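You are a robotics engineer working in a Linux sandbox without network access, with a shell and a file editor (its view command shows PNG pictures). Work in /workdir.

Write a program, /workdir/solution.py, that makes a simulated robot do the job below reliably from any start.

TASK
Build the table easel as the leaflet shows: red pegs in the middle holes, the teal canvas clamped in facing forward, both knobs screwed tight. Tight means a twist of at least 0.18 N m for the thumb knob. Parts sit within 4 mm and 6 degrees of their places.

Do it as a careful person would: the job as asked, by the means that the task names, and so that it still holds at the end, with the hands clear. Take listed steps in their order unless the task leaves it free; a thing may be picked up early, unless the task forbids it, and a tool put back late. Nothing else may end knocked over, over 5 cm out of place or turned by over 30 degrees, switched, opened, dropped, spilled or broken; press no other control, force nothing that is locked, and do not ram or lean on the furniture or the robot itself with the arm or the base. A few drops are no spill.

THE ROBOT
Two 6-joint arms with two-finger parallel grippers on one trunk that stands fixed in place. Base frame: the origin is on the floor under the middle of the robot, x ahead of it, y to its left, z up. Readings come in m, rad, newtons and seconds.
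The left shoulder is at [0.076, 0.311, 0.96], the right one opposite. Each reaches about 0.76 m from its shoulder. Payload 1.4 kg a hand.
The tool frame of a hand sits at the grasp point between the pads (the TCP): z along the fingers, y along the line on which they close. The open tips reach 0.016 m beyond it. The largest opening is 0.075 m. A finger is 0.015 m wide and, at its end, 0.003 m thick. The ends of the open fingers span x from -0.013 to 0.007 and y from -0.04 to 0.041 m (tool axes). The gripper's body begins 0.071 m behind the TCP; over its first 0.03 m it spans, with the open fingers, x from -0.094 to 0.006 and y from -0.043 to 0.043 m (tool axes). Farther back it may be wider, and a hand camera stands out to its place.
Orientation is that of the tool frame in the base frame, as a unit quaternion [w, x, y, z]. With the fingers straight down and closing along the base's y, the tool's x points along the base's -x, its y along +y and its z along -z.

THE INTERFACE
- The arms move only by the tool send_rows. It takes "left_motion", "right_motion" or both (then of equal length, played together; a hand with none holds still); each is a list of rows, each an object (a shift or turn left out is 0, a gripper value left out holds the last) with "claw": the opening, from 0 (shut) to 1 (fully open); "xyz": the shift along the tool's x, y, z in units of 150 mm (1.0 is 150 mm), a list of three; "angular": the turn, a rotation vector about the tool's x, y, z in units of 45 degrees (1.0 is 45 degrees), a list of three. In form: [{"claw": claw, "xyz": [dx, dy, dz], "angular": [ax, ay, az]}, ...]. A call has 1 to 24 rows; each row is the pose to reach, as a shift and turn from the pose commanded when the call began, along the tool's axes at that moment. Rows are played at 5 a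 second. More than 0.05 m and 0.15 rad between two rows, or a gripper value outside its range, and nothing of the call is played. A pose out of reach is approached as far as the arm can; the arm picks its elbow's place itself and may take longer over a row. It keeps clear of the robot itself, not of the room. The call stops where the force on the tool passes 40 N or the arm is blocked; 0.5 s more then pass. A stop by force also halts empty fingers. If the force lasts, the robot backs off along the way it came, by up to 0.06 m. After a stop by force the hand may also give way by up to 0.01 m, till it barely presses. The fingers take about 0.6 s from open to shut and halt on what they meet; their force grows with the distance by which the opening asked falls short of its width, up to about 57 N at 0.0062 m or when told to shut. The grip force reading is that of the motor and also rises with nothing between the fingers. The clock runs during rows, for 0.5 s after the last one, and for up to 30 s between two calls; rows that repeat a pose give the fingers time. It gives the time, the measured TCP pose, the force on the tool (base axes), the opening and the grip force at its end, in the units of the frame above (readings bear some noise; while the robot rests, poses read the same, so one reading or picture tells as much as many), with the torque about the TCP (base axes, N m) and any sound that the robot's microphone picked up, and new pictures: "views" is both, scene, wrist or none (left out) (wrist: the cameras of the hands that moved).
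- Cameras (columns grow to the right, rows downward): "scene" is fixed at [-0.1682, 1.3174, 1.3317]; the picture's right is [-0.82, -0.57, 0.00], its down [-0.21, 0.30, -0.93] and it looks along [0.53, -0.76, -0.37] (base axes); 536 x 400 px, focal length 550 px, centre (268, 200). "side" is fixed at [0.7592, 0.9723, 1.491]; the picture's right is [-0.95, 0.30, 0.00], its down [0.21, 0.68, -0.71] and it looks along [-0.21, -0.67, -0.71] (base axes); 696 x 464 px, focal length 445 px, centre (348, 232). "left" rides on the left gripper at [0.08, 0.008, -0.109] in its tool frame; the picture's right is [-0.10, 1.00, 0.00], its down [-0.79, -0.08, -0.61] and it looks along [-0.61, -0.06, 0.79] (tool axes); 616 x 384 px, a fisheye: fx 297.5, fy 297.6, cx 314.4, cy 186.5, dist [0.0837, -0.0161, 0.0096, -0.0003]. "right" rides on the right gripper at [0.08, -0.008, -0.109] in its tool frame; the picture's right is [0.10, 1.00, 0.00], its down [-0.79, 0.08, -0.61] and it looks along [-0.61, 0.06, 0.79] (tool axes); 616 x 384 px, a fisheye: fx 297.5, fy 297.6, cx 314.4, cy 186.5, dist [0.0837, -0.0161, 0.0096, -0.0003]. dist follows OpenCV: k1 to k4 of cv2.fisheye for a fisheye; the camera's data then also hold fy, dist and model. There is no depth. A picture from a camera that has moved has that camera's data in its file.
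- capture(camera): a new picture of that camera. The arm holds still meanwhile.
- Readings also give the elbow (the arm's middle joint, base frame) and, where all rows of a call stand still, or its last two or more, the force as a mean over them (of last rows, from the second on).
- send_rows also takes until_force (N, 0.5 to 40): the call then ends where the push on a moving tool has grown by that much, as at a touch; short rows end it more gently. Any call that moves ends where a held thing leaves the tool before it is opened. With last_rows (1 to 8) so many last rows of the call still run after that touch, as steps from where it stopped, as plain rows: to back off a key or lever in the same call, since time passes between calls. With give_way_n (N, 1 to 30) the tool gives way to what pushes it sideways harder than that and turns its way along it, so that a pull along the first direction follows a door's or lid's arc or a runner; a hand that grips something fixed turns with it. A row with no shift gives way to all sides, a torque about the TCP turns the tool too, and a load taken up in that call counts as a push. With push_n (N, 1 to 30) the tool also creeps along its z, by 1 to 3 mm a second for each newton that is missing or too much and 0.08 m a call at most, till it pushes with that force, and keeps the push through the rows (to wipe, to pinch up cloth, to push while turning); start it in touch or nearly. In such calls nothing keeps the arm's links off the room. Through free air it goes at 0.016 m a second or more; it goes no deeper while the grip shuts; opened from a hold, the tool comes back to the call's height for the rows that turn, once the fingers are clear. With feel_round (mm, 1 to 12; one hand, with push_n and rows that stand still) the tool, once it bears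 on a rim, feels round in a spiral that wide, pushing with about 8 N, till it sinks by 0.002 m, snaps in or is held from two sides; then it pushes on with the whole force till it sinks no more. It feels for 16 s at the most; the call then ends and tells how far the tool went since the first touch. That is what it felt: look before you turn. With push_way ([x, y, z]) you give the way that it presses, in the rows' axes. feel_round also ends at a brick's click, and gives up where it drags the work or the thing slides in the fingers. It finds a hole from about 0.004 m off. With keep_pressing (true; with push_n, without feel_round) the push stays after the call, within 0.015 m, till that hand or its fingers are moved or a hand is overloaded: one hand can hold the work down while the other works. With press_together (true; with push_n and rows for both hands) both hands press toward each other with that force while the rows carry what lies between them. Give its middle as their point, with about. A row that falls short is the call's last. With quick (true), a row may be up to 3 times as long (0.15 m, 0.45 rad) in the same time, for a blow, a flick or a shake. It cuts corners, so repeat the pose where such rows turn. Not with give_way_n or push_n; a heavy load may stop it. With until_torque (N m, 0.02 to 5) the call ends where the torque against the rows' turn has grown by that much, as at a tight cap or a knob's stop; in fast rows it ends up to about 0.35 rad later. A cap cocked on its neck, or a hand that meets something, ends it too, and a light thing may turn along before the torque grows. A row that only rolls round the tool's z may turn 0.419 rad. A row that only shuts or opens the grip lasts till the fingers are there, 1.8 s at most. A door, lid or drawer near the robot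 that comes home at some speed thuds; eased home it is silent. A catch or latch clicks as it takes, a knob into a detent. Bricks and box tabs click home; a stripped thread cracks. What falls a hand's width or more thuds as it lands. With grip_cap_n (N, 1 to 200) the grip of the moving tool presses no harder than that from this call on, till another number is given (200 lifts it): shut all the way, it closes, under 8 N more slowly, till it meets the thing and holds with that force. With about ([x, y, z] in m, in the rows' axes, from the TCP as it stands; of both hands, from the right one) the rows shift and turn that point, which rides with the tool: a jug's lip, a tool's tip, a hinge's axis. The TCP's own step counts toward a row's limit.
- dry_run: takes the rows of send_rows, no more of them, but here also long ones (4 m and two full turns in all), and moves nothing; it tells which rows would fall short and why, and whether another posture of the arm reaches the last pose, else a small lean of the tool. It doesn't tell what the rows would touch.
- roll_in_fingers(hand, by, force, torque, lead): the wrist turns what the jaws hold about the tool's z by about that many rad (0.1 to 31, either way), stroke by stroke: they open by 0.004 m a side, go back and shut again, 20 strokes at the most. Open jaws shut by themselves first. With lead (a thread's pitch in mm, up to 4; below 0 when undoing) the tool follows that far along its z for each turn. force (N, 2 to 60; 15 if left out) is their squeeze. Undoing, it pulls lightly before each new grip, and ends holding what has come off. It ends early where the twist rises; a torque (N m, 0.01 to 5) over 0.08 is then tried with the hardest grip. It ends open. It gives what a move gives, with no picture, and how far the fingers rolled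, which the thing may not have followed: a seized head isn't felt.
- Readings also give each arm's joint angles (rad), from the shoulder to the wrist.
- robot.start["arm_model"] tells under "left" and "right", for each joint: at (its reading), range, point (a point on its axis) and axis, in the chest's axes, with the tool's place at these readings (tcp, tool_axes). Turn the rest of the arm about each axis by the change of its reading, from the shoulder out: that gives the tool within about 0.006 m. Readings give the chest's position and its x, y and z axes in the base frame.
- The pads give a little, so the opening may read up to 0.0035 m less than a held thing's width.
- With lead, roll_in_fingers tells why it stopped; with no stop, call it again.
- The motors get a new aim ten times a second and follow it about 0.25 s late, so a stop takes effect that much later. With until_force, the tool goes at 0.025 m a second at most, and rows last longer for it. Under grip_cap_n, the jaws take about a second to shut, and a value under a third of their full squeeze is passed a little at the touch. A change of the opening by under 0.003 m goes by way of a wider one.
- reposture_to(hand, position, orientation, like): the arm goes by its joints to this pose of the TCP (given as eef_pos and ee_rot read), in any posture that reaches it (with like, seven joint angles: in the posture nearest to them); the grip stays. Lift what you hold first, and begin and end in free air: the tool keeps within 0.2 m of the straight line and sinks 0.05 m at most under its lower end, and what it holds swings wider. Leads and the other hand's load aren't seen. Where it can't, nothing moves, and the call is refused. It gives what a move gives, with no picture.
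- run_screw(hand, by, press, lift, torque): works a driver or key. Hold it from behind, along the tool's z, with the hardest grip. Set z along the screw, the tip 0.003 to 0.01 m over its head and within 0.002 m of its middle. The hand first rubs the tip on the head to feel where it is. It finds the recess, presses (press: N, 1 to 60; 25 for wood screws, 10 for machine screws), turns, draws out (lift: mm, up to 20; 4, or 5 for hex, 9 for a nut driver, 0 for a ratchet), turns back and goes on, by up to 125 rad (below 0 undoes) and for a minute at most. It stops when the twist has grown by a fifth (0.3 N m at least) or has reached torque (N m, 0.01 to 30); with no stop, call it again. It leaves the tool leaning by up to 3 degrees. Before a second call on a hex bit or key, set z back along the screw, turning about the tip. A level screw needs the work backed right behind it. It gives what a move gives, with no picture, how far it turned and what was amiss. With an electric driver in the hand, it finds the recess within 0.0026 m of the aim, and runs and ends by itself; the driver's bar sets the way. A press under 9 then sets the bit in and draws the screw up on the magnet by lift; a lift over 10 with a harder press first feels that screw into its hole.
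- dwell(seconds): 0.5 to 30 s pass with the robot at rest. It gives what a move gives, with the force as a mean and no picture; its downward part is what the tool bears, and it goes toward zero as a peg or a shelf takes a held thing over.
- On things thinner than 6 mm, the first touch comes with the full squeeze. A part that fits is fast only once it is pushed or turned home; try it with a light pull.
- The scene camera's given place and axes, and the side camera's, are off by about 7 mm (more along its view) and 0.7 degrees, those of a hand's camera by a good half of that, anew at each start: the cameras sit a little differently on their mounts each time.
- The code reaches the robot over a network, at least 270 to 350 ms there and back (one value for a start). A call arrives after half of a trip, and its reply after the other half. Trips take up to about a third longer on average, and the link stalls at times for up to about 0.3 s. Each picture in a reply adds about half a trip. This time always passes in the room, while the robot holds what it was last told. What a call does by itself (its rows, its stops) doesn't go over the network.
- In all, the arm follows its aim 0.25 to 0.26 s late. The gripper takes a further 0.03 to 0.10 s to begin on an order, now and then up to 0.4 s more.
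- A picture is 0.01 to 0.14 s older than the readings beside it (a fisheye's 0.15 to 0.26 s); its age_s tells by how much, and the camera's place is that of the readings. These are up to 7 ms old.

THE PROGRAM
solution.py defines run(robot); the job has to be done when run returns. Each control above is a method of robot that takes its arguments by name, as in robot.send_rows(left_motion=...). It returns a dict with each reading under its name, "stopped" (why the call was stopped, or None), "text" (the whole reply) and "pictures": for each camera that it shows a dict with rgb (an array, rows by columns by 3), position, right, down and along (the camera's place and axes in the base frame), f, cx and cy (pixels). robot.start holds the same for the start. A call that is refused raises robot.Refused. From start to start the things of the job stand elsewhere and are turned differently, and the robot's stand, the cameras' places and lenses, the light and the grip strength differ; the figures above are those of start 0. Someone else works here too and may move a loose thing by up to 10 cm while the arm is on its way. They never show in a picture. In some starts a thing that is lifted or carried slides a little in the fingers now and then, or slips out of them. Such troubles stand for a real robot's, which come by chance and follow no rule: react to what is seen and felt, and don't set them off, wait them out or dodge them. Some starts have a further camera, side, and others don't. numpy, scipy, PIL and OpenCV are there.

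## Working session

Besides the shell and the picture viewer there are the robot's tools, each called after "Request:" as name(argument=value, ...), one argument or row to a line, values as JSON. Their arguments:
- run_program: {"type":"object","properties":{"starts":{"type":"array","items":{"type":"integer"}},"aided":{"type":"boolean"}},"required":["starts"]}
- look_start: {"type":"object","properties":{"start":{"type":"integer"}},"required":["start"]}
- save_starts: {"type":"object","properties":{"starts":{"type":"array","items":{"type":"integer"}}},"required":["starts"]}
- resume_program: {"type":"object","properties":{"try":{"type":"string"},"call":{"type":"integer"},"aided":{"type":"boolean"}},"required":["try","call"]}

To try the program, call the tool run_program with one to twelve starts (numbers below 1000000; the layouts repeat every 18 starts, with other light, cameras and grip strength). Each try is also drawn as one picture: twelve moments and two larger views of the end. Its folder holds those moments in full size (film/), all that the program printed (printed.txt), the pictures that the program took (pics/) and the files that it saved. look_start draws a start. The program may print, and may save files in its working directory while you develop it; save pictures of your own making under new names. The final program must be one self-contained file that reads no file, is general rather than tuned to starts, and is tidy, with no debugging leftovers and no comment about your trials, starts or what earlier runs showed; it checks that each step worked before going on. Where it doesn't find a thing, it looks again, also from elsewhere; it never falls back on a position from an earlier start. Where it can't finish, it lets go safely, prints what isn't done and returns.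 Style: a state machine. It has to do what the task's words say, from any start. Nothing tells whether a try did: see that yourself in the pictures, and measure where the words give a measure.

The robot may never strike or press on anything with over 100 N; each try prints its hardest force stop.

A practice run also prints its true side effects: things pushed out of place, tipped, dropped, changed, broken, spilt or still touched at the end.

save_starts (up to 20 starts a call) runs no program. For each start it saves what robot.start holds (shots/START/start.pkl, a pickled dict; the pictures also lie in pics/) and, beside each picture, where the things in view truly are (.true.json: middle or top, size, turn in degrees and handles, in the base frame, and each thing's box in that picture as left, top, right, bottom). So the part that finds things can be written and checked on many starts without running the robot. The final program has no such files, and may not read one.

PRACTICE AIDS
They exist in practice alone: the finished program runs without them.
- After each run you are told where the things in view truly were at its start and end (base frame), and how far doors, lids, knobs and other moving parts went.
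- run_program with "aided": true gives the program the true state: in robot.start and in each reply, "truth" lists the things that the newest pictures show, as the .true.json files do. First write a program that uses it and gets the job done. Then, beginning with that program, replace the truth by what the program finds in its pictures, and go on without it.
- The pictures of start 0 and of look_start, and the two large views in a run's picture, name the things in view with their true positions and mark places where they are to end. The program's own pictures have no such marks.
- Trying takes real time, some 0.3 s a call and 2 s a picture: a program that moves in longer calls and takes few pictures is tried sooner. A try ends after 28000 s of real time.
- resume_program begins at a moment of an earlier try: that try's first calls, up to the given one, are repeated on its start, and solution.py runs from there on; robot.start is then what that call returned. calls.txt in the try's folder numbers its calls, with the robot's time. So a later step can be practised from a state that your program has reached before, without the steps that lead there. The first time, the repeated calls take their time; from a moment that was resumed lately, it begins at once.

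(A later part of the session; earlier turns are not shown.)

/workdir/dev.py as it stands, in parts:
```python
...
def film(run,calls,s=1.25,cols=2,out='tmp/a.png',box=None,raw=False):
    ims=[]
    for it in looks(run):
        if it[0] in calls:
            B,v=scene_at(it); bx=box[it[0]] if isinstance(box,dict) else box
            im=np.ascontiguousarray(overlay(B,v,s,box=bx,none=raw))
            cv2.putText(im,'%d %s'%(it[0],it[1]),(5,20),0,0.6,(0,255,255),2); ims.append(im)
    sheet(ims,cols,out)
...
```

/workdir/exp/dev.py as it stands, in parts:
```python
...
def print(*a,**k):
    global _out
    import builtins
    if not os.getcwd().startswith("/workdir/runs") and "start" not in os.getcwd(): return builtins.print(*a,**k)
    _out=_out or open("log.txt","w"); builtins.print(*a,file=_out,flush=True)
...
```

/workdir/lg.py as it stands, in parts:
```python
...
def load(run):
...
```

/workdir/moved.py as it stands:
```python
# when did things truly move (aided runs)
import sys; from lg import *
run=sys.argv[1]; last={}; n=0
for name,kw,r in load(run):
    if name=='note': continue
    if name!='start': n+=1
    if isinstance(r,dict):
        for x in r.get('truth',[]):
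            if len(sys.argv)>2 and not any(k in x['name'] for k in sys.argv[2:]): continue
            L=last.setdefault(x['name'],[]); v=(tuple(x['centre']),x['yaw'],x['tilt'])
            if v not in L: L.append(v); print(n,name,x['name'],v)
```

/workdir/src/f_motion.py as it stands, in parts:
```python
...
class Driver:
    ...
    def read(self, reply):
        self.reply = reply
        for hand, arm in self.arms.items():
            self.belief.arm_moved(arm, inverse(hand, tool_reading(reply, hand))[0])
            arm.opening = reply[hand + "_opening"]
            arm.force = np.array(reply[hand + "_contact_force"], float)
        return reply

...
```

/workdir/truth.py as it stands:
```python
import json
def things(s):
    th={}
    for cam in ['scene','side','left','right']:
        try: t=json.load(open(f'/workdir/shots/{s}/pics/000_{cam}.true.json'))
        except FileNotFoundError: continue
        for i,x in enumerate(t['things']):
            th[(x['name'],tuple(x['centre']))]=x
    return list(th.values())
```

```bash
cd /workdir && export OMP_NUM_THREADS=1 OPENBLAS_NUM_THREADS=1; python3 moved.py 025_start158 knob "canvas block" cup | awk '$1<900 || $1>1300' | head -70; grep -v "cand" runs/025_start158/log.txt | sed -n '/CHOOSE canvas 5 call 572/,/SWEEP clamp/p' | cut -c1-200 | head -120; grep "look r" runs/025_start158/log.txt | head -40 | cut -c1-200
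```

```text
0 start palette cup ((0.396, -0.179, 0.754), 16.0, 0)
0 start palette cup ((0.615, -0.077, 0.754), -168.0, 0)
0 start thumb knob ((0.416, -0.12, 0.75), -162.0, 0)
0 start thumb knob ((0.602, -0.011, 0.75), -7.0, 0)
4 send_rows canvas block ((0.756, 0.113, 0.753), -103.0, 0)
62 send_rows canvas block ((0.755, 0.105, 0.753), -103.0, 0)
63 send_rows canvas block ((0.755, 0.104, 0.753), -103.0, 0)
78 send_rows canvas block ((0.754, 0.097, 0.753), -103.0, 0)
93 send_rows canvas block ((0.738, 0.103, 0.753), -112.0, 0)
120 send_rows canvas block ((0.731, 0.086, 0.753), -112.0, 0)
121 send_rows canvas block ((0.731, 0.085, 0.753), -112.0, 0)
122 send_rows canvas block ((0.731, 0.084, 0.753), -112.0, 0)
136 send_rows canvas block ((0.714, 0.093, 0.753), -122.0, 0)
150 send_rows canvas block ((0.707, 0.097, 0.753), -122.0, 0)
166 send_rows canvas block ((0.706, 0.096, 0.753), -122.0, 0)
585 capture canvas block ((0.705, 0.096, 0.754), -122.0, 3)
586 send_rows canvas block ((0.705, 0.096, 0.753), -122.0, 0)
588 send_rows canvas block ((0.704, 0.097, 0.755), -122.0, 4)
589 send_rows canvas block ((0.704, 0.097, 0.753), -122.0, 0)
735 send_rows canvas block ((0.716, 0.09, 0.753), -135.0, 0)
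736 send_rows canvas block ((0.715, 0.09, 0.753), -135.0, 0)
894 send_rows thumb knob ((0.601, -0.01, 0.78), -7.0, 1)
895 capture thumb knob ((0.601, -0.01, 0.781), -7.0, 1)
896 send_rows thumb knob ((0.597, 0.199, 1.041), 18.0, 12)
898 send_rows thumb knob ((0.597, 0.199, 1.04), 18.0, 12)
1303 send_rows thumb knob ((0.593, 0.202, 1.018), -122.0, 13)
1304 send_rows thumb knob ((0.592, 0.206, 1.019), -123.0, 12)
1307 send_rows thumb knob ((0.592, 0.203, 1.019), -124.0, 12)
== CHOOSE canvas 5 call 572 t 1455 cpu 127
== FETCH canvas 5 call 572 t 1455 cpu 127
  fetch canvas 0.86 False
== CLEAR canvas 5 call 572 t 1455 cpu 128
  clear cup [ 640.8 -175.2  740.0]
  look r 574 foo 0.33/39 lea 0.27/67 led 0.37/36 upr 0.56/32 can 0.24/61 can 0.48/30 rai 0.37/28 cup 0.31/26 kno 0.22/23
  look r 576 foo 0.39/37 lea 0.27/64 led 0.44/34 upr 0.71/22 can 0.25/42 rai 0.46/52 cup 0.35/25 kno 0.24/22
Trouble while trying to move a part out of the way: the cup is not where it was
   at lose:2249 < confirm:2374 < grip:2386 < pick:2415 < pick:3528 < clear:3601
== RECOVER canvas 5 call 576 t 1467 cpu 130
== CHOOSE canvas 5 call 576 t 1467 cpu 130
== SEARCH canvas 5 call 576 t 1467 cpu 130
  look r 578 foo 0.39/103 lea 0.28/92 led 0.38/60 upr 0.29/7 can 0.16/75 cla 0.16/55 rai 0.36/22 cup 0.42/13 kno 0.32/10 kno 0.22/12
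  look l 582 foo 0.86/154 led 0.80/14 upr 0.92/12 can 0.77/62 can 0.75/34 cla 0.89/28 rai 0.95/44
  look l 584 foo 0.01/87 lea 0.02/14 led 0.09/12 can 0.01/47 can 0.00/70 cla 0.05/35
  look l 585 foo 0.00/85 lea 0.01/13 led 0.13/11 can 0.01/48 can 0.00/71 cla 0.08/31
  look l 592 foo 0.81/58 lea 1.00/100 led 0.82/59 upr 0.72/36
  look l 594 cla 0.88/45 rai 1.00/110 peg 0.94/45
  look l 597 lea 0.96/103
  look l 599 foo 0.75/95 lea 0.92/57 led 0.90/73 upr 0.62/75 upr 0.83/83
  look l 601 foo 0.84/39 can 0.79/79 can 0.84/75 rai 0.98/40 peg 0.94/49 kno 1.00/7
  look l 603 foo 0.93/123 led 0.81/61 upr 0.80/18 can 0.85/62 can 0.81/61 cla 0.88/92
  look r 608 peg 0.24/51
  look l 612 foo 0.82/108 lea 0.97/45 led 0.99/52 upr 0.45/28 upr 0.63/61 cla 0.76/78
  search canvas block False [ 693.6  107.0  752.5]  []
== CHOOSE canvas 5 call 612 t 1582 cpu 147
== SEARCH canvas 5 call 612 t 1582 cpu 147
  look l 614 foo 0.90/42 can 0.81/42 can 0.77/12 cla 0.91/91 rai 1.00/127 peg 0.84/6 cup 0.87/24
  look r 619 foo 0.27/40 lea 0.27/34 led 0.32/64 upr 0.33/21 can 0.22/80 can 0.55/74 cla 0.25/40 rai 0.40/36 peg 0.30/71 cup 0.41/22 kno 0.32/14
  look r 622 rai 0.32/7 peg 0.27/26
  search cup True [ 606.0  -72.4  754.0]  [([0.396, -0.179, 0.754], 16.0, 0), ([0.615, -0.077, 0.754], -168.0, 0)]
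== CHOOSE canvas 5 call 622 t 1613 cpu 150
== SEARCH canvas 5 call 622 t 1613 cpu 150
  look r 625 
  look l 632 foo 0.78/16 cla 0.84/158 rai 0.96/94 cup 0.78/22 kno 0.63/10
  look r 636 foo 0.31/97 rai 0.37/73 peg 0.23/72 cup 0.18/27
  look l 640 foo 0.91/95 lea 0.98/6 led 0.93/18 can 0.90/57 can 0.87/52 cla 0.93/105
  look l 642 foo 0.72/64 lea 0.94/95 led 0.84/89 upr 0.84/72 can 0.84/9 can 0.79/37 peg 0.73/5
  look l 644 foo 0.88/59 lea 0.93/167 led 0.91/56
  look r 647 
  look l 651 foo 0.73/64 lea 0.71/48 led 0.92/23 upr 0.47/6 can 0.74/61 can 0.84/36 cla 0.97/72 rai 0.92/104 peg 0.94/57
  look l 653 foo 0.90/71 led 0.94/14 cla 0.92/107 rai 0.93/63
  look l 655 lea 0.98/144
  look r 658 
  search peg block True [ 460.7 -145.7  753.0]  [([0.469, -0.149, 0.753], -92.0, 0)]
== CHOOSE canvas 5 call 658 t 1733 cpu 164
== SWEEP canvas 5 call 658 t 1733 cpu 164
  far []
== CHOOSE canvas 5 call 658 t 1733 cpu 164
== FETCH canvas 5 call 658 t 1733 cpu 164
  fetch canvas 0.75 False
  take canvas 0.37 right 18 skew -8 
  look r 660 foo 0.44/120 lea 0.27/112 led 0.42/89 upr 0.53/82 upr 0.39/105 can 0.18/31
Trouble while trying to pick up the next part: the canvas block is not where it was
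   at lose:2249 < confirm:2374 < grip:2384 < pick:2415 < pick:3528 < take:3507 < fetch:3557
== RECOVER canvas 5 call 660 t 1742 cpu 166
== CHOOSE canvas 5 call 662 t 1747 cpu 166
== SEARCH canvas 5 call 662 t 1747 cpu 166
  look l 667 foo 0.91/131 led 0.70/69 upr 0.92/16 upr 0.95/5 can 0.91/69 can 0.82/62
  look r 671 foo 0.35/69 lea 0.27/43 led 0.39/60 can 0.20/73 cla 0.32/83 rai 0.39/90 cup 0.28/23
  look r 673 foo 0.35/24 lea 0.14/69 led 0.33/58 upr 0.25/13 can 0.07/85 cla 0.21/25 rai 0.36/27 kno 0.12/6 kno 0.14/9
  look r 675 foo 0.34/102 lea 0.31/29 led 0.36/47 upr 0.38/66 upr 0.33/31 cla 0.30/117 rai 0.36/80 peg 0.26/61
  look l 678 foo 0.87/81 lea 0.99/46 led 0.87/77 upr 0.71/98 upr 0.85/81
  look l 680 foo 0.87/89 lea 0.91/82 led 0.75/52 upr 0.83/8
  look r 683 rai 0.36/45 peg 0.08/65 cup 0.15/28
  look r 684 rai 0.35/45 peg 0.08/65 cup 0.16/28
  look r 686 peg 0.21/24
  look l 689 lea 0.89/119
  look l 691 lea 0.99/124
  look r 694 
  search canvas block False [ 692.8  106.6  752.5]  []
== CHOOSE canvas 5 call 694 t 1843 cpu 178
== SEARCH canvas 5 call 694 t 1843 cpu 178
  look l 698 cla 0.97/40 rai 0.99/111 peg 0.96/66 cup 0.01/13
  look r 702 upr 0.32/5 rai 0.28/61 peg 0.06/62
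  look r 703 upr 0.32/5 rai 0.28/61 peg 0.07/62
  look r 705 rai 0.21/31 peg 0.30/46
  look r 706 rai 0.21/31 peg 0.30/46
  search peg block True [ 459.4 -144.3  753.0]  [([0.469, -0.149, 0.753], -92.0, 0)]
== CHOOSE canvas 5 call 706 t 1880 cpu 180
== SEARCH canvas 5 call 706 t 1880 cpu 180
  look r 708 foo 0.33/75 rai 0.27/80 peg 0.17/68 cup 0.15/21
  look r 709 foo 0.33/75 rai 0.27/80 peg 0.18/68 cup 0.15/21
  look l 712 foo 0.89/60 led 0.90/62 cla 0.84/103 rai 0.96/81
  look r 716 foo 0.32/24 upr 0.37/19 can 0.21/57 can 0.53/65 cla 0.27/163 rai 0.35/74
  search rail True [ 481.5  -39.9  746.0]  [([0.492, -0.043, 0.746], 0.0, 0)]
== CHOOSE canvas 5 call 716 t 1912 cpu 183
== SEARCH canvas 5 call 716 t 1912 cpu 183
  look l 720 cla 0.91/76 rai 0.93/89
  look l 723 foo 0.80/18 cla 0.70/26 rai 0.95/50 peg 0.91/67 cup 0.88/21
  look r 727 
  search peg block True [ 460.4 -146.3  753.0]  [([0.469, -0.149, 0.753], -92.0, 0)]
== CHOOSE canvas 5 call 727 t 1948 cpu 185
== SWEEP canvas 5 call 727 t 1948 cpu 185
  far []
== CHOOSE canvas 5 call 727 t 1948 cpu 185
== FETCH canvas 5 call 727 t 1948 cpu 185
  fetch canvas 0.81 False
  take canvas 0.35 right 14 skew -16 
  look r 729 foo 0.43/27 lea 0.27/125 led 0.47/64 upr 0.47/119 upr 0.39/49
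  look r 731 foo 0.45/39 lea 0.26/110 led 0.52/74 upr 0.59/104 upr 0.43/60 can 0.25/10
  grip miss [  -1.1    2.4   -1.1   -0.3    0.1   -0.3]
  opening 15.2
  look r 737 foo 0.46/37 lea 0.25/103 led 0.53/67 upr 0.60/116 upr 0.36/52 can 0.09/8
  in hand change [   0.0    0.0    0.0    0.0    0.0    0.0]
== FIT canvas 5 call 737 t 1971 cpu 187
  look r 740 lea 0.20/58 upr 0.41/62
  look l 742 foo 0.82/80 lea 1.00/45 led 0.73/53 upr 0.49/33 upr 0.46/34 can 0.92/148
  look r 744 lea 0.20/56 upr 0.45/32
  look l 745 foo 0.83/77 lea 1.00/44 led 0.74/39 upr 0.57/43 upr 0.47/42 can 0.91/143
lined [   5.1    2.3   10.6    0.2    0.3    0.4] bias [  -4.5   22.4  -37.5   20.9    0.7   -5.2]
  look r 747 lea 0.19/56 upr 0.54/42
  look l 748 foo 0.80/77 lea 1.00/44 led 0.76/39 upr 0.57/42 upr 0.49/41 can 0.92/141
lined [   4.3   -3.9   10.2   -0.3    0.1    0.9] bias [  -6.1   31.1  -48.8   26.6   -0.7   -6.8]
  look r 750 lea 0.20/56 upr 0.49/34
  look l 751 foo 0.84/77 lea 1.00/44 led 0.77/39 upr 0.57/45 upr 0.49/44 can 0.92/138
lined [   1.3    1.3    6.7    0.2    0.1    0.2] bias [  -7.1   34.6  -55.6   30.7   -0.8   -8.8]
  look r 753 lea 0.21/53 upr 0.52/33 can 0.14/12
  look l 754 foo 0.81/77 lea 1.00/45 led 0.78/39 upr 0.63/55 upr 0.45/54 can 0.91/115
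seen [  -0.2   -0.2    0.4   -0.4    0.4   -0.0] [([0.534, 0.24, 0.901], -172.0, 14)]
  look r 56 foo 0.94/14 lea 0.53/33 upr 0.82/146 can 0.88/89 can 0.88/80 cup 0.09/4
  look r 58 foo 0.86/15 lea 0.32/32 upr 0.78/162 can 0.93/88 can 0.89/80 cup 0.07/4
  look r 60 foo 0.86/15 lea 0.44/21 upr 0.76/154 can 0.85/88 can 0.87/80 cup 0.05/4
  look r 65 foo 0.87/16 lea 0.31/33 upr 0.80/163 can 0.89/93 can 0.90/82 cup 0.05/5
  look r 72 foo 0.93/52 lea 0.48/26 upr 0.87/123 can 0.81/66 can 0.85/84 cla 0.91/18 rai 0.98/66 kno 0.95/16
  look r 74 foo 0.94/53 lea 0.48/27 upr 0.89/123 can 0.84/66 can 0.85/84 cla 0.90/18 rai 1.00/66 kno 0.99/16
  look r 76 foo 0.94/52 lea 0.58/15 upr 0.90/100 can 0.81/67 can 0.84/84 cla 0.93/18 rai 1.00/66 kno 0.97/16
  look r 81 foo 0.95/53 lea 0.29/30 upr 0.87/123 can 0.81/63 can 0.84/84 cla 0.95/18 rai 1.00/66 kno 1.00/16
  look r 101 foo 0.90/59 lea 0.68/87 can 0.84/80 can 0.89/75 cla 0.96/61 rai 0.84/6 cup 0.64/23
  look r 114 lea 0.60/19 upr 0.69/139 can 0.80/77 can 0.81/80 rai 0.99/54 kno 0.93/36
  look r 116 lea 0.68/18 upr 0.70/140 can 0.81/78 can 0.80/79 rai 0.99/54 kno 0.93/36
  look r 118 lea 0.66/18 upr 0.70/107 can 0.80/78 can 0.83/79 rai 0.98/54 kno 0.92/36
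  look r 123 lea 0.64/18 upr 0.61/147 can 0.80/69 can 0.85/87 rai 0.99/54 kno 0.90/36
  look r 130 foo 0.72/43 lea 0.49/111 upr 0.80/70 can 0.86/70 can 0.59/50 cup 0.82/29 peg 0.95/32 kno 0.99/10
  look r 132 foo 0.76/43 lea 0.48/111 upr 0.80/77 can 0.87/70 can 0.56/51 cup 0.80/29 peg 0.96/31 kno 1.00/9
  look r 134 foo 0.75/43 lea 0.44/87 upr 0.86/93 can 0.85/70 can 0.64/50 cup 0.88/29 peg 0.98/31 kno 1.00/9
  look r 139 foo 0.76/45 lea 0.45/111 upr 0.90/49 can 0.82/70 cup 0.69/29 peg 0.95/31 kno 0.99/9
  look r 144 lea 0.55/10 upr 0.90/95 can 0.87/83 can 0.74/87 rai 0.99/134 peg 0.96/72 cup 0.83/13 peg 0.78/13 kno 0.89/31
  look r 146 lea 0.53/9 upr 0.90/101 can 0.86/83 can 0.76/87 rai 0.99/135 peg 0.96/72 cup 0.87/14 peg 0.73/13 kno 0.91/31
  look r 148 lea 0.55/10 upr 0.81/82 can 0.74/83 can 0.84/87 rai 0.99/133 peg 0.96/72 cup 0.87/13 peg 0.77/14 kno 0.86/31
  look r 153 lea 0.53/10 upr 0.92/90 can 0.82/86 can 0.80/90 rai 0.99/133 peg 0.97/73 cup 0.87/13 peg 0.72/14 kno 0.89/31
  look r 160 foo 0.88/58 lea 0.71/12 upr 0.88/141 can 0.78/65 can 0.85/86 cla 0.99/48 rai 0.99/60
  look r 162 foo 0.88/56 lea 0.72/12 upr 0.86/157 can 0.79/65 can 0.84/86 cla 0.99/48 rai 0.98/60
  look r 164 foo 0.90/58 upr 0.80/148 can 0.80/65 can 0.85/86 cla 0.99/48 rai 0.98/60
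  look r 169 foo 0.89/59 lea 0.69/6 upr 0.82/153 can 0.76/64 can 0.80/87 cla 0.99/48 rai 0.98/60
  look r 194 foo 0.83/158 lea 0.55/49 upr 0.70/15 upr 0.99/126 can 0.78/16 can 0.85/52
  look r 197 foo 0.83/152 lea 0.43/44 upr 0.74/15 upr 0.97/123 can 0.72/16 can 0.85/52
  look r 200 foo 0.84/151 lea 0.42/43 upr 0.71/15 upr 0.98/123 can 0.69/16 can 0.85/52
  look r 203 foo 0.83/150 lea 0.41/45 upr 0.70/15 upr 0.97/122 can 0.64/15 can 0.85/52
  look r 207 foo 0.83/153 lea 0.44/44 upr 0.72/15 upr 0.96/119 can 0.61/15 can 0.84/52
  look r 212 foo 0.82/153 lea 0.45/44 upr 0.79/15 upr 0.97/115 can 0.67/15 can 0.85/51
  look r 217 foo 0.82/153 lea 0.42/45 upr 0.79/16 upr 0.97/125 can 0.66/15 can 0.86/50
  look r 220 foo 0.87/84 upr 0.85/16 cla 0.92/94 rai 0.95/81
  look r 272 foo 0.88/150 lea 0.62/89 upr 0.90/111 upr 0.95/4
  look r 275 foo 0.86/151 lea 0.54/88 upr 0.87/107 upr 0.85/5
  look r 278 foo 0.78/152 lea 0.40/87 upr 0.89/109 upr 0.92/5
  look r 281 foo 0.70/142 lea 0.36/87 upr 0.87/108 upr 0.75/5
  look r 285 foo 0.63/145 lea 0.34/87 upr 0.84/104 upr 0.88/5
  look r 290 foo 0.57/144 lea 0.33/86 led 0.45/64 upr 0.81/102 upr 0.79/4
  look r 295 foo 0.58/144 lea 0.34/86 led 0.44/65 upr 0.80/110 upr 0.83/4
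```

```bash
cd /workdir && cat src/e_belief.py; sed -n 222,240p src/d_vision.py
```

```text
from d_vision import *

# ---------------------------------------------------------------- what is believed about arms and parts

# Standard deviations of an arm's unknowns. Its joints truly stand off their readings by an offset,
# a gain, a sag under gravity and a play that changes with every move; its camera and its fingers
# sit a little off their places.
ARM_DOUBT = np.concatenate([
    vec(15, 30, 35, 45, 25, 30), vec(8, 10, 14, 10, 5, 4), vec(0, 2, 4, 12, 15, 12),
    vec(3.5, 2.5, 2.5, 3, 3, 3), vec(3, 3, 5, 12, 12, 12), vec(1, 1, 1, 6, 6, 6)]) * 1e-3
OFFSET, GAIN, SAG, PLAY, MOUNT, TIP = (slice(6 * k, 6 * k + 6) for k in range(6))
USUAL_JOINTS = vec(0, 0.6, 1.7, 0.5, 0, 0)
PLAY_KEPT = vec(0.75, 1, 1, 1, 0.97, 0.97)
MOST_BODIES = 17

PAINT = {"foot": ("wood",), "upright": ("wood",), "ledge": ("wood",), "rail": ("wood",),
         "clamp": ("maroon",), "peg": ("red",), "knob": ("black",), "cup": ("steel", "black"),
         "canvas": ("teal", "linen"), "peg block": ("brown",), "canvas block": ("brown",),
         "leaflet": ("white",)}


def nudge(v):
    return pose(rotation(v[3:]), v[:3])


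def lever(T, pivot):
    """Turns a small motion in the frame T into one of the pivot, along the base's axes."""
    R = T[:3, :3]
    return np.block([[R, np.cross(R.T, pivot - T[:3, 3]).T], [np.zeros((3, 3)), R]])


def fit_floor(camera, shape, T):
    """The covariance of the error that all of a shape's edges in one picture share."""
    ray = apply(T, shape.middle) - camera[:3, 3]
    across = 1e-4 + 8e-4 * norm(ray) + 3e-3 * norm(ray) ** 2
    floor = np.diag(np.repeat([across, 1e-3 + across / shape.radius / 2], 3) ** 2)
    floor[:3, :3] += np.outer(ray, ray) * (across / shape.radius / 2) ** 2
    return floor


def hand_shapes(opening, T):
    return [(jaws(round(opening * 1000)), T), (PALM, T @ shift(0, 0, 0.004))]


def gravity_torques(hand, q):
    T, places, ways = forward(hand, q, True)
    weights = ((12, places[..., 1:3, :].mean(-2)), (9, places[..., 2:4, :].mean(-2)),
               (5, places[..., 4, :]), (7, T[..., :3, :] @ vec(-0.04, 0, -0.1, 1)))
    torques = np.zeros(np.shape(q))
    for (weight, centre), last in zip(weights, (2, 3, 4, 6)):
        arm = np.cross(centre[..., None, :] - places, -weight * EZ)
        torques[..., :last] += (ways * arm).sum(-1)[..., :last]
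    return torques - vec(0, 6, 3, 0, 0, 0)


class Arm:
    """An arm's readings, its last command and its errors as far as they are known."""

    def __init__(self, hand, first, mount):
        self.hand, self.mount = hand, mount
        self.slots = slice(first, first + len(ARM_DOUBT))
        self.errors = np.zeros(len(ARM_DOUBT))
        self.q, self.opening, self.force = np.zeros(6), FULL_OPENING, np.zeros(3)
        self.table_colour = USUAL_TABLE_COLOUR
        self.command, self.aim, self.lens = np.eye(4), self.q, None
        self.bias, self.rests, self.recent = np.zeros(6), 0, {}

    def terms(self, q):
        return np.ones(6), q - USUAL_JOINTS, gravity_torques(self.hand, q), np.ones(6)

    def joint_errors(self, q):
        return sum(self.errors[part] * term
                   for part, term in zip((OFFSET, GAIN, SAG, PLAY), self.terms(q)))

    def links(self, q):
        T, places, ways = forward(self.hand, q + self.joint_errors(q), True)
        return T @ nudge(self.errors[TIP]), places, ways

    def tool(self, q=None):
        """Where the tool truly is at these readings."""
        q = self.q if q is None else q
        key = q.tobytes() + self.errors.tobytes()
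        if key not in self.recent:
            self.recent = {**dict(list(self.recent.items())[-20:]), key: self.links(q)[0]}
        return self.recent[key]

    def camera_in_tool(self):
        return self.mount @ nudge(self.errors[MOUNT])

    def solve(self, T):
        """The readings at which the tool is truly at T, and the room that the joints have there."""
        true, bend = inverse(self.hand, T @ inv(nudge(self.errors[TIP])))
        q = true - self.joint_errors(true - self.errors[OFFSET])
        return q, joint_room(q, bend)

    def jacobian(self, pivot, with_mount):
        """How a point of the tool (or of the camera) moves with this arm's errors."""
        T, places, ways = self.links(self.q)
        joints = np.vstack([np.cross(ways, pivot - places).T, ways.T])
        return np.hstack([joints * term for term in self.terms(self.q)]
                         + [lever(T @ self.camera_in_tool(), pivot) * with_mount, lever(T, pivot)])

    def gripper(self):
        return hand_shapes(self.opening, self.tool())


class Body:
    """A thing in the room: on the table (no parent), in a hand (an Arm) or on another body.
    missed counts the pictures in a row that should have shown it and did not."""

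    def __init__(self, kind, slots, T):
        self.kind, self.shape, self.slots = kind, SHAPES[kind], slots
        self.parent, self.local, self.missed = None, T, 0
        self.home = self.last_rest = T

    @property
    def pose(self):
        return frame_of(self.parent) @ self.local

    @property
    def middle(self):
        return apply(self.pose, self.shape.middle)

    def looks_from(self, eye):
        """The shape and the colours to go by; from in front, those of the canvas's painted face."""
        if self.kind == "canvas" and unit(eye - self.middle) @ self.pose[:3, 1] < -0.25:
            return PAINTING, ("teal",)
        return self.shape, PAINT[self.kind]


def frame_of(parent):
    if parent is None:
        return np.eye(4)
    return parent.tool() if isinstance(parent, Arm) else parent.pose


class Belief:
    """A Kalman filter over both arms' errors and the poses of all bodies."""

    def __init__(self, mounts):
        n = len(ARM_DOUBT)
        self.arms = {hand: Arm(hand, k * n, mounts[hand]) for k, hand in enumerate(HANDS)}
        self.bodies, self.table = [], None
        self.spread = np.zeros((2 * n + 6 * MOST_BODIES,) * 2)
        self.random = np.random.default_rng(0)
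        for arm in self.arms.values():
            self.reset(arm.slots, np.diag(ARM_DOUBT ** 2))

    def reset(self, slots, spread):
        self.spread[slots, :] = self.spread[:, slots] = 0
        self.spread[slots, slots] = spread

    def all(self, kind):
        return [body for body in self.bodies if body.kind == kind]

    def placed(self, without=()):
        """The bodies as (shape, pose), but for these and what they carry."""
        return [(body.shape, body.pose) for body in self.bodies
                if body not in without and (body.parent is None or body.parent not in without)]

    def held(self, arm):
        return next((body for body in self.bodies if body.parent is arm), None)

    def add(self, kind, T, doubt):
        self.bodies.append(self.suppose(kind, T, doubt, len(self.bodies)))
        return self.bodies[-1]

    def suppose(self, kind, T, doubt, number=MOST_BODIES - 1):
        """A body at T that is not counted among the known ones."""
        first = 2 * len(ARM_DOUBT) + 6 * number
        body = Body(kind, slice(first, first + 6), T)
        self.put(body, None, T, doubt)
        return body

    @contextlib.contextmanager
    def lacking(self, bodies):
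        """For a while, leave these bodies and what they carry out of the known ones."""
        known = self.bodies
        self.bodies = [b for b in known if b not in bodies and b.parent not in bodies]
        try:
            yield
        finally:
            self.bodies = known

    @property
    def foot(self):
        return self.all("foot")[0]

    def block_under(self, body):
        return next((block for block in self.bodies if body in self.riders(block)), None)

    def riders(self, body):
        """What stands in this block."""
        return [b for b in self.bodies if b.parent is None and body.kind == b.kind + " block"
                and b.pose[2, 2] > 0.9 and body.shape.depth(apply(inv(body.pose), b.pose[:3, 3])) < 0.004]

    def put(self, body, parent, T, doubt):
        """Start anew with the body at T, carried by the parent. See loosen for the doubt."""
        body.parent, body.local = parent, inv(frame_of(parent)) @ T
        body.last_rest = T if parent is None else body.last_rest
        self.reset(body.slots, 0)
        self.loosen(body, doubt)

    def loosen(self, body, doubt, axes=None):
        """Add doubt about a body's pose: three shifts and three turns about a frame's axes
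        (the base's axes at the body's middle, unless a frame is given)."""
        axes = shift(*body.middle) if axes is None else axes
        A = np.linalg.solve(lever(body.pose, body.middle), lever(axes, body.middle))
        A[5] *= body.kind not in ROUND
        self.spread[body.slots, body.slots] += A @ np.diag(np.square(doubt)) @ A.T

    def arm_moved(self, arm, q):
        way = np.abs(q - arm.q).max()
        arm.q = q
        if way > 0.002:
            kept = PLAY_KEPT * np.exp(-way / 0.6)
            play = slice(arm.slots.start + PLAY.start, arm.slots.start + PLAY.stop)
            arm.errors[PLAY] *= kept
            self.spread[play, :] *= kept[:, None]
            self.spread[:, play] *= kept
            self.spread[play, play] += np.diag((1 - kept ** 2) * ARM_DOUBT[PLAY] ** 2)

    def jacobian(self, thing, pivot, with_mount=False):
        """How a point that rides with a body or an arm moves with all the unknowns."""
        J = np.zeros((6, len(self.spread)))
        while isinstance(thing, Body):
            J[:, thing.slots] = lever(thing.pose, pivot)
            thing = thing.parent
        if thing is not None:
            J[:, thing.slots] = thing.jacobian(pivot, with_mount)
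        return J

    def doubt_between(self, a, b, point):
        """The covariance of how a stands to b, at this point."""
        J = self.jacobian(a, point) - self.jacobian(b, point)
        return J @ self.spread @ J.T

    def camera(self, view):
        arm = self.arms[view.hand]
        self.arm_moved(arm, view.q)
        return arm.tool() @ arm.camera_in_tool()

    def scenery(self, view, without=None):
        """Everything that may stand in the camera's way in a view, as (shape, pose)."""
        return [(body.shape, body.pose) for body in self.bodies if body is not without] + view.hands(self)

    def fit(self, view, body):
        camera = self.camera(view)
        J = self.jacobian(body, body.middle) - self.jacobian(self.arms[view.hand], body.middle, True)
        alike = [(other.shape, other.pose) for other in self.bodies
                 if other is not body and set(PAINT[other.kind]) & set(PAINT[body.kind])]
        floor, (shape, colours) = fit_floor(camera, body.shape, body.pose), body.looks_from(camera[:3, 3])
        fit = Fit(view, camera, shape, body.pose, colours, J @ self.spread @ J.T + floor,
                  self.scenery(view, body), alike, self.random)
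        fit.jacobian, fit.floor = J, floor
        if "linen" in colours and fit.quality < 0.75:  # bare linen is as pale as the walls
            fit.quality = fit.evidence = fit.lines = 0.0
        return fit

    def learn(self, fit, body=None):
        """Take a fit into the belief, unless it would sink this part of the easel into the others."""
        link = self.spread @ fit.jacobian.T
        spread = fit.jacobian @ link + fit.floor
        change = link @ np.linalg.solve(spread, fit.motion)
        if body and isinstance(body.parent, Body):
            before, after = (overlap(body.kind, T) for T in (body.local, body.local @ nudge(change[body.slots])))
            if after > max(before, 0.005):
                print("  refused fit", body.kind, "%.1f" % (after * 1e3))  #D
                return
        self.spread -= link @ np.linalg.solve(np.eye(6) + fit.precision @ spread, fit.precision) @ link.T
        self.spread = (self.spread + self.spread.T) / 2
        self.correct(change)

    def learn_seated(self, body, depth):
        """Learn that a body which seemed to be at this depth has gone all the way down."""
        link = self.spread[body.slots.start + 2].copy()
        gain = link / (link[body.slots.start + 2] + 0.0002 ** 2)
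        self.spread -= np.outer(gain, link)
        self.correct(-depth * gain)

    def correct(self, change):
        for arm in self.arms.values():
            arm.errors += change[arm.slots]
        for body in self.bodies:
            body.local = body.local @ nudge(change[body.slots])

    def observe(self, view, bodies, needed=None):
        """Fit these bodies to the picture in turn and learn from the good fits; for the needed
        one, a fair fit will do."""
        fits = {}
        for body in bodies:
            fit = self.fit(view, body)
            if fit.quality < 0.75 and fit.lines > 12:
                before = self.spread.copy()
                self.unsettle(body)
                wider = self.fit(view, body)
                if wider.quality > max(GOOD_FIT, fit.quality + 0.15):
                    fit = wider
                else:
                    self.spread = before
            if fit.good or body is needed and fit.quality > FAIR_FIT:
                self.learn(fit, body)
                body.missed = 0
            elif fit.lines > 15 and fit.quality < NO_FIT and (body is needed or body.parent is None):
                body.missed += 1
            fits[body] = fit
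        return fits

    def unsettle(self, body):
        """Allow for the body having been pushed, or having slid in the fingers. An upright
        can only rock in its mortise or go with the foot."""
        if body.parent is None:
            self.loosen(body, (0.006, 0.006, 0, 0, 0, 0.06))
        elif isinstance(body.parent, Arm):
            self.loosen(body, (0.004, 0.0005, 0.004, 0.02, 0.12, 0.02), body.parent.tool())
        elif body.kind == "upright":
            self.unsettle(body.parent)
            self.loosen(body, (0, 0, 0, 0.012, 0.012, 0.005), body.pose)
        else:
            self.loosen(body, (0.002, 0.002, 0.008, 0.04, 0.03, 0.01), body.pose)

    def seat_camera(self, view):
        """Learn from the open fingers' outlines how the camera sits on the hand. Seen from
        behind, the rounded fingertips look a little short."""
        arm = self.arms[view.hand]
        shape = jaws(round(arm.opening * 1000))
        camera, T = self.camera(view), arm.tool() @ shift(0, 0, -0.0018)
        pivot = apply(T, shape.middle)
        J = self.jacobian(arm, pivot) - self.jacobian(arm, pivot, True)
        floor = fit_floor(camera, shape, T)
        fit = Fit(view, camera, shape, T, ("black", "steel"), J @ self.spread @ J.T + floor,
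                  [(PALM, T @ shift(0, 0, 0.012))], [], self.random)
        fit.jacobian, fit.floor = J, floor
        if fit.quality > 0.5:
            self.learn(fit)
        return fit
            self.motion = self.motion + motion
            found = np.minimum(2 * outline.agreement(motion[None], 1.3 * finest)[0].max(1), 1)
            firm = outline.weight * np.where(outline.free | outline.rim, 1.0, 0.4)
            self.quality, self.evidence = found @ firm / firm.sum(), found @ firm
            self.lines, self.share = firm.sum(), len(found) / outline.whole
            doubt = np.percentile(np.abs(J @ motion), 90) / 6
            if doubt < 0.25:
                return

    @property
    def good(self):
        return self.quality > GOOD_FIT and self.evidence > 6
```

```bash
cd /workdir && export OMP_NUM_THREADS=1 OPENBLAS_NUM_THREADS=1; sed -n 1077,1232p runs/025_start158/log.txt | grep -v "cand\|on easel" | cut -c1-170 | head -130; sed -n 580,592p runs/025_start158/calls.txt | cut -c1-200; cat > tmp/e8.py <<'E'
exec(open('/workdir/dev.py').read())
film('025_start158',[275,295,582,584,585,592],1.1,2)
n=0
for name,kw,r in load('025_start158'):
    if name=='note': continue
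    if name!='start': n+=1
    if 582<=n<=591 and name!='capture': print(n,name,[k for k in kw],len(kw.get('left_motion',kw.get('right_motion',[]))),r['stopped'],r['left_eef_pos'],r['left_contact_force'],r['right_eef_pos'],r['right_contact_force'],np.degrees(r['left_joint angles']))
E
PYTHONPATH=$PYTHONPATH:/workdir python3 tmp/e8.py
```

```text
  take knob 1.33 left 9 skew 0 
  look l 888 foo 0.79/33 lea 0.54/71 can 0.88/110 cup 0.72/23
  look l 890 foo 0.85/32 lea 0.54/72 can 0.89/100 cup 0.61/23
  grip miss [  -0.3    0.5   -0.7    0.1   -0.2   -0.0]
  opening 26.8
  look l 895 foo 0.77/34 lea 0.54/74 can 0.89/109 cup 0.70/23 kno 0.00/43 kno 0.74/28
  in hand change [  -1.9   -0.1    1.2   -0.0   -0.2   -0.0]
== FIT knob 8 call 895 t 2333 cpu 216
  look l 897 lea 0.60/74 upr 0.16/5 can 0.98/22 rai 0.89/65 kno 0.94/27
  look r 900 foo 0.38/20 lea 0.27/11 led 0.35/65 upr 0.36/53 upr 0.02/73 cla 0.18/92 rai 0.30/77 kno 0.28/19
  look l 902 lea 0.60/70 upr 0.23/5 can 0.98/25 rai 0.93/66 kno 0.93/28
  look r 903 foo 0.39/21 lea 0.29/13 led 0.36/64 upr 0.36/52 upr 0.02/73 cla 0.18/93 rai 0.32/79 kno 0.26/20
lined [   0.2    2.4    8.9   -0.2   -0.3    0.8] bias [   0.0    1.9   -5.8    1.1    0.8   -0.1]
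  look l 905 lea 0.60/70 can 0.97/33 rai 0.97/73 kno 0.93/28
  look r 906 foo 0.38/21 lea 0.28/11 led 0.35/64 upr 0.39/51 upr 0.02/74 cla 0.18/92 rai 0.32/79 kno 0.24/20
lined [  -0.4    0.2    3.2    0.1    0.3    0.4] bias [   0.5    1.8   -8.1    1.7    0.0   -1.7]
 in [   1.2   -0.4   12.1   -0.3   -0.7   -0.2]
 adv 8.1 [   0.4   -0.7   11.9   -0.3   -0.2   -0.3]
 adv 7.9 [   1.3   -0.0   11.2   -0.3   -0.7   -0.2]
 ring 1.5 [   0.2   -3.7   12.7   -0.7   -1.2   -0.4]
 ring 2.5 [  -0.5   -1.4   13.6   -0.6   -0.8   -0.3]
 ring 3.5 [  -0.9   -3.4    8.6   -0.6   -0.6   -0.3]
 ring 4.5 [  -1.4   -4.2    9.5   -0.7   -0.6   -0.4]
 ring 2.0 [   0.3   -3.2    8.8   -0.3   -0.7   -0.5]
 ring 3.0 [  -1.0   -3.3    8.5   -0.7   -0.6   -0.4]
  look r 918 foo 0.33/21 led 0.05/40 upr 0.26/45 upr 0.27/102 cla 0.20/90 rai 0.27/100 kno 0.06/25
  look r 919 foo 0.33/21 led 0.05/40 upr 0.26/45 upr 0.26/102 cla 0.19/90 rai 0.25/100 kno 0.09/25
  look l 921 lea 0.60/72 upr 0.25/5 can 0.99/27 rai 0.97/65 kno 0.92/28
  look r 922 foo 0.17/22 led 0.05/40 upr 0.27/45 upr 0.26/86 cla 0.20/92 rai 0.31/100 kno 0.09/27
  look r 923 foo 0.21/22 led 0.05/40 upr 0.27/45 upr 0.27/86 cla 0.21/92 rai 0.29/100 kno 0.07/26
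lined [   1.8   -0.4    6.7   -0.1   -0.3    0.1] bias [   1.5   -0.4   -3.0   -1.7    0.2   -2.6]
  look l 925 lea 0.60/72 upr 0.24/5 can 0.99/27 rai 0.96/66 kno 0.91/28
  look r 926 foo 0.19/22 led 0.05/40 upr 0.27/45 upr 0.27/86 cla 0.21/92 rai 0.28/99 kno 0.08/26
  look r 927 foo 0.23/22 led 0.05/40 upr 0.27/47 upr 0.26/87 cla 0.21/92 rai 0.29/99 kno 0.08/26
lined [  -0.2    1.5    9.4   -0.1   -0.1    0.2] bias [   1.8   -0.5   -1.8   -3.8    0.5   -2.7]
  look l 929 lea 0.60/70 can 0.96/35 rai 0.95/72 kno 0.90/28
  look r 930 foo 0.23/23 led 0.05/40 upr 0.29/45 upr 0.26/87 cla 0.20/92 rai 0.30/101 kno 0.07/24
  look r 931 foo 0.23/23 led 0.05/40 upr 0.29/46 upr 0.26/87 cla 0.20/91 rai 0.29/101 kno 0.04/23
lined [  -0.4   -0.0    2.3    0.3    0.3   -0.0] bias [   2.1    0.5   -6.0   -1.3    0.1   -2.5]
 in [   0.4    0.2   11.6   -0.5   -0.5    0.2]
 adv 7.6 [   0.5    0.8   11.5   -0.2   -0.5    0.2]
 adv 7.5 [   3.4   -1.3   10.9   -0.6   -0.9    0.1]
 ring 1.5 [   1.0   -2.5   12.6   -1.0   -1.6   -0.3]
 ring 2.5 [  -0.9   -2.4   12.2   -0.7   -0.7   -0.3]
 ring 3.5 [   0.4   -3.2   12.7   -0.9   -1.3   -0.2]
 ring 4.5 [   0.0   -2.1    9.3   -0.9   -1.0   -0.1]
 ring 2.0 [   0.7   -2.7    7.7   -0.5   -0.6   -0.3]
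 ring 3.0 [   0.5   -3.6    8.1   -0.3   -0.7   -0.1]
  look l 943 lea 0.60/70 upr 0.23/5 can 0.96/32 rai 0.94/68 kno 0.92/28
  look r 944 foo 0.20/26 led 0.05/40 upr 0.21/46 upr 0.28/87 cla 0.20/92 rai 0.30/99 kno 0.05/24
  look r 945 foo 0.19/27 led 0.05/40 upr 0.21/46 upr 0.29/87 cla 0.21/98 rai 0.28/98 kno 0.05/24
lined [   0.7   -0.5    4.8   -0.0    0.0   -0.2] bias [   1.6    0.4   -5.9   -0.7    1.5   -1.4]
 in [   2.1   -0.1    8.2   -0.3   -0.4    0.1]
 adv 5.5 [   4.2   -2.2    6.9   -0.5   -0.8    0.2]
  look l 948 lea 0.60/68 can 0.99/30 rai 0.94/64 kno 0.81/27
  look r 949 foo 0.23/27 led 0.05/40 upr 0.29/41 upr 0.27/87 cla 0.20/92 rai 0.27/98 kno 0.08/20
  look r 950 foo 0.23/27 led 0.05/40 upr 0.29/41 upr 0.27/87 cla 0.19/93 rai 0.27/98 kno 0.09/20
seen [   3.8   -1.3    6.8   -0.4   -0.9    0.5] [([0.416, -0.12, 0.75], -162.0, 0), ([0.602, 0.203, 1.023], 15.0, 12)]
  entered knob 2 [  -3.9    0.9]
 adv 3.8 [   3.1   -0.5    7.9    0.1   -0.1    0.0]
 adv 4.9 [   6.6   -1.5    7.1   -0.3   -0.5    0.2]
  look l 957 lea 0.94/68 upr 0.78/18 upr 0.31/6 cla 0.53/10 rai 0.92/120 kno 0.03/41
  look r 958 foo 0.32/27 led 0.04/40 upr 0.09/47 upr 0.21/100 cla 0.18/92 rai 0.29/98 kno 0.04/21
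  look r 959 foo 0.34/27 led 0.03/41 upr 0.09/46 upr 0.21/99 cla 0.18/92 rai 0.28/99 kno 0.03/23
released [   3.2   -2.2    7.9   -0.0    0.0  -53.9] [([0.416, -0.12, 0.75], -162.0, 0), ([0.639, -0.006, 0.754], 171.0, 90)] [([0.537, 0.232, 0.769], -172.0, 0)]
== CHOOSE knob 8 call 959 t 2464 cpu 222
== SEARCH knob 8 call 959 t 2464 cpu 222
  look r 962 foo 0.33/96 lea 0.33/30 led 0.34/81 upr 0.40/5 upr 0.37/10 cla 0.27/25
  look l 966 foo 0.82/93 lea 1.00/86 led 0.88/68 upr 0.93/4 can 0.70/26 cla 0.57/12
  look l 968 foo 0.89/129 lea 0.76/23 led 0.95/82 upr 0.75/4 can 0.84/76 cla 0.27/19
  search foot True [ 519.8  236.2  769.4]  [([0.537, 0.232, 0.769], -172.0, 0)]
== CHOOSE knob 8 call 968 t 2497 cpu 227
== SEARCH knob 8 call 968 t 2497 cpu 227
  look l 970 foo 0.86/115 lea 0.63/53 led 0.79/16 upr 0.89/52 upr 0.86/47 can 0.83/51 cla 0.31/26 rai 0.91/44 kno 0.00/14
  look l 972 foo 0.86/93 lea 0.89/60 led 0.88/105 upr 0.87/21 upr 0.57/49 can 0.63/65 cla 0.76/53 rai 0.88/40 kno 0.03/15
  look r 976 foo 0.35/129 lea 0.27/139 led 0.36/65 upr 0.32/27 upr 0.23/28 cla 0.17/53
  look l 980 foo 0.80/88 lea 1.00/65 led 0.68/67 can 0.54/25
  look r 983 foo 0.31/131 lea 0.29/31 led 0.34/51 upr 0.29/38 can 0.26/83 cla 0.24/7 kno 0.01/28
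  look l 986 foo 0.83/70 lea 0.89/75 led 0.82/45 upr 0.68/15
  look r 989 peg 0.19/22 cup 0.34/15
  look r 990 peg 0.20/22 cup 0.34/15
  look l 994 
  look l 997 lea 0.95/99
  look r 1000 foo 0.08/8 lea 0.27/32 can 0.22/70 cup 0.30/25 kno 0.02/36
  look r 1001 foo 0.10/8 lea 0.28/32 can 0.22/70 cup 0.30/25 kno 0.02/36
  look r 1003 peg 0.29/58
  look l 1006 foo 0.81/41 lea 1.00/124 led 0.87/57 can 0.43/17
  look r 1009 
  search knob True [ 409.8 -117.6  750.0]  [([0.416, -0.12, 0.75], -162.0, 0), ([0.639, -0.006, 0.754], 171.0, 90)]
== CHOOSE knob 8 call 1009 t 2630 cpu 238
== SEARCH knob 8 call 1009 t 2630 cpu 238
  look r 1012 foo 0.33/30 lea 0.28/40 led 0.24/9 can 0.29/76
  look l 1016 foo 0.84/83 can 0.95/100
  look r 1021 foo 0.31/60 lea 0.27/88 led 0.32/39 upr 0.39/7 can 0.23/103 cup 0.32/11 kno 0.00/30
  look r 1023 upr 0.23/44
  look l 1026 foo 0.79/30 lea 0.99/105 led 0.83/43 can 1.00/7
  look l 1028 foo 0.87/71 lea 0.99/116 led 0.88/54 upr 0.56/29 can 0.71/27 cla 0.69/24
  look r 1031 can 0.26/48
  look r 1033 
  look r 1035 peg 0.07/57 cup 0.36/14
  look l 1039 foo 0.93/105 led 0.94/44 can 0.80/11 cla 0.69/18
  look l 1042 foo 0.89/31 lea 0.99/159 led 0.89/104 can 0.53/22 cla 0.88/54
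  search canvas block False [ 705.4  103.4  752.6]  [([0.715, 0.09, 0.753], -135.0, 0)]
== CHOOSE knob 8 call 1042 t 2734 cpu 249
== SEARCH knob 8 call 1042 t 2734 cpu 249
  look l 1044 foo 0.83/112 led 0.91/67 upr 0.65/16 upr 0.71/64 peg 0.95/68 cup 0.88/19 kno 0.83/30
  look r 1047 
  look r 1049 peg 0.04/54 cup 0.31/21
  look r 1050 peg 0.04/54 cup 0.31/21
  search peg block True [ 459.8 -145.4  753.0]  [([0.469, -0.149, 0.753], -92.0, 0)]
== CHOOSE knob 8 call 1050 t 2757 cpu 251
== SEARCH knob 8 call 1050 t 2757 cpu 251
  look l 1054 foo 0.92/94 led 0.96/40 can 0.73/26
  look l 1056 can 0.78/35
  look l 1058 foo 0.92/118 can 0.93/81
  search knob True [ 628.6    4.2  750.0]  [([0.416, -0.12, 0.75], -162.0, 0), ([0.639, -0.006, 0.754], 171.0, 90)]
== CHOOSE knob 8 call 1058 t 2782 cpu 254
  misplacement canvas [   0.3   -0.6   -0.4] 2.1
== SWEEP knob 8 call 1058 t 2782 cpu 254
  far []
== CHOOSE knob 8 call 1058 t 2782 cpu 254
  misplacement canvas [   0.3   -0.6   -0.4] 2.1
== FETCH knob 8 call 1058 t 2782 cpu 254
  fetch knob 0.97 False
  take knob 1.34 left 9 skew 0 
580 1486.2 s send_rows
581 1488.1 s send_rows
582 1488.5 s capture
583 1493.9 s send_rows
584 1494.3 s capture
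585 1495.1 s capture
586 1499.9 s send_rows
587 1501.3 s reposture_to
588 1503.6 s send_rows
589 1510.8 s send_rows
590 1516.5 s send_rows
591 1519.0 s send_rows
592 1519.4 s capture
583 send_rows ['left_motion'] 15 None [0.6938, 0.0751, 0.8958] [-5.4, 2.8, 1.7] [0.233, -0.5751, 1.0994] [0.9, 0.0, 2.1] [  31.4   77.7    0.0   25.9   30.9  128.7  -93.6]
586 send_rows ['left_motion'] 24 stopped in row 3 (left hand): the force on the tool passed its limit at 40 N (the readings are from after the stop); the commanded pose is now the measured one [0.6694, 0.0891, 0.8438] [2.9, -2.5, 1.3] [0.2331, -0.575, 1.0993] [-0.8, -0.7, -0.3] [  31.5   77.3    0.0   33.8   34.0  129.2  -92.9]
587 reposture_to ['hand', 'position', 'orientation'] 0 None [0.6742, 0.0856, 0.8484] [6.3, -4.4, 2.7] [0.2331, -0.575, 1.0993] [0.2, -0.3, 0.1] [  31.6   78.3    0.0   31.4   33.7  129.3  -92.9]
588 send_rows ['left_motion'] 7 None [0.6838, 0.079, 0.8665] [-30.0, 20.4, 0.3] [0.2331, -0.575, 1.0993] [0.9, -0.4, 0.2] [  31.6   76.9    0.0   32.5   28.8  129.2  -93.4]
589 send_rows ['left_motion'] 24 None [0.5283, 0.1592, 1.0747] [2.5, -0.8, 2.2] [0.2332, -0.5749, 1.0993] [-0.3, -0.5, 1.0] [  31.6   32.6    0.0   55.0   64.0  125.0  -56.1]
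590 send_rows ['left_motion'] 24 None [0.5349, 0.3546, 1.0192] [3.7, -0.3, 2.3] [0.2332, -0.575, 1.0993] [0.0, -0.5, 0.1] [  -1.7   38.6    0.0   45.3   72.5  105.5    5.0]
591 send_rows ['left_motion'] 8 None [0.5267, 0.4078, 0.9381] [-3.4, -0.1, -0.4] [0.2331, -0.575, 1.0993] [0.4, -0.5, -0.4] [  -9.6   44.9    0.0   51.5   68.2  102.7   11.3]
```

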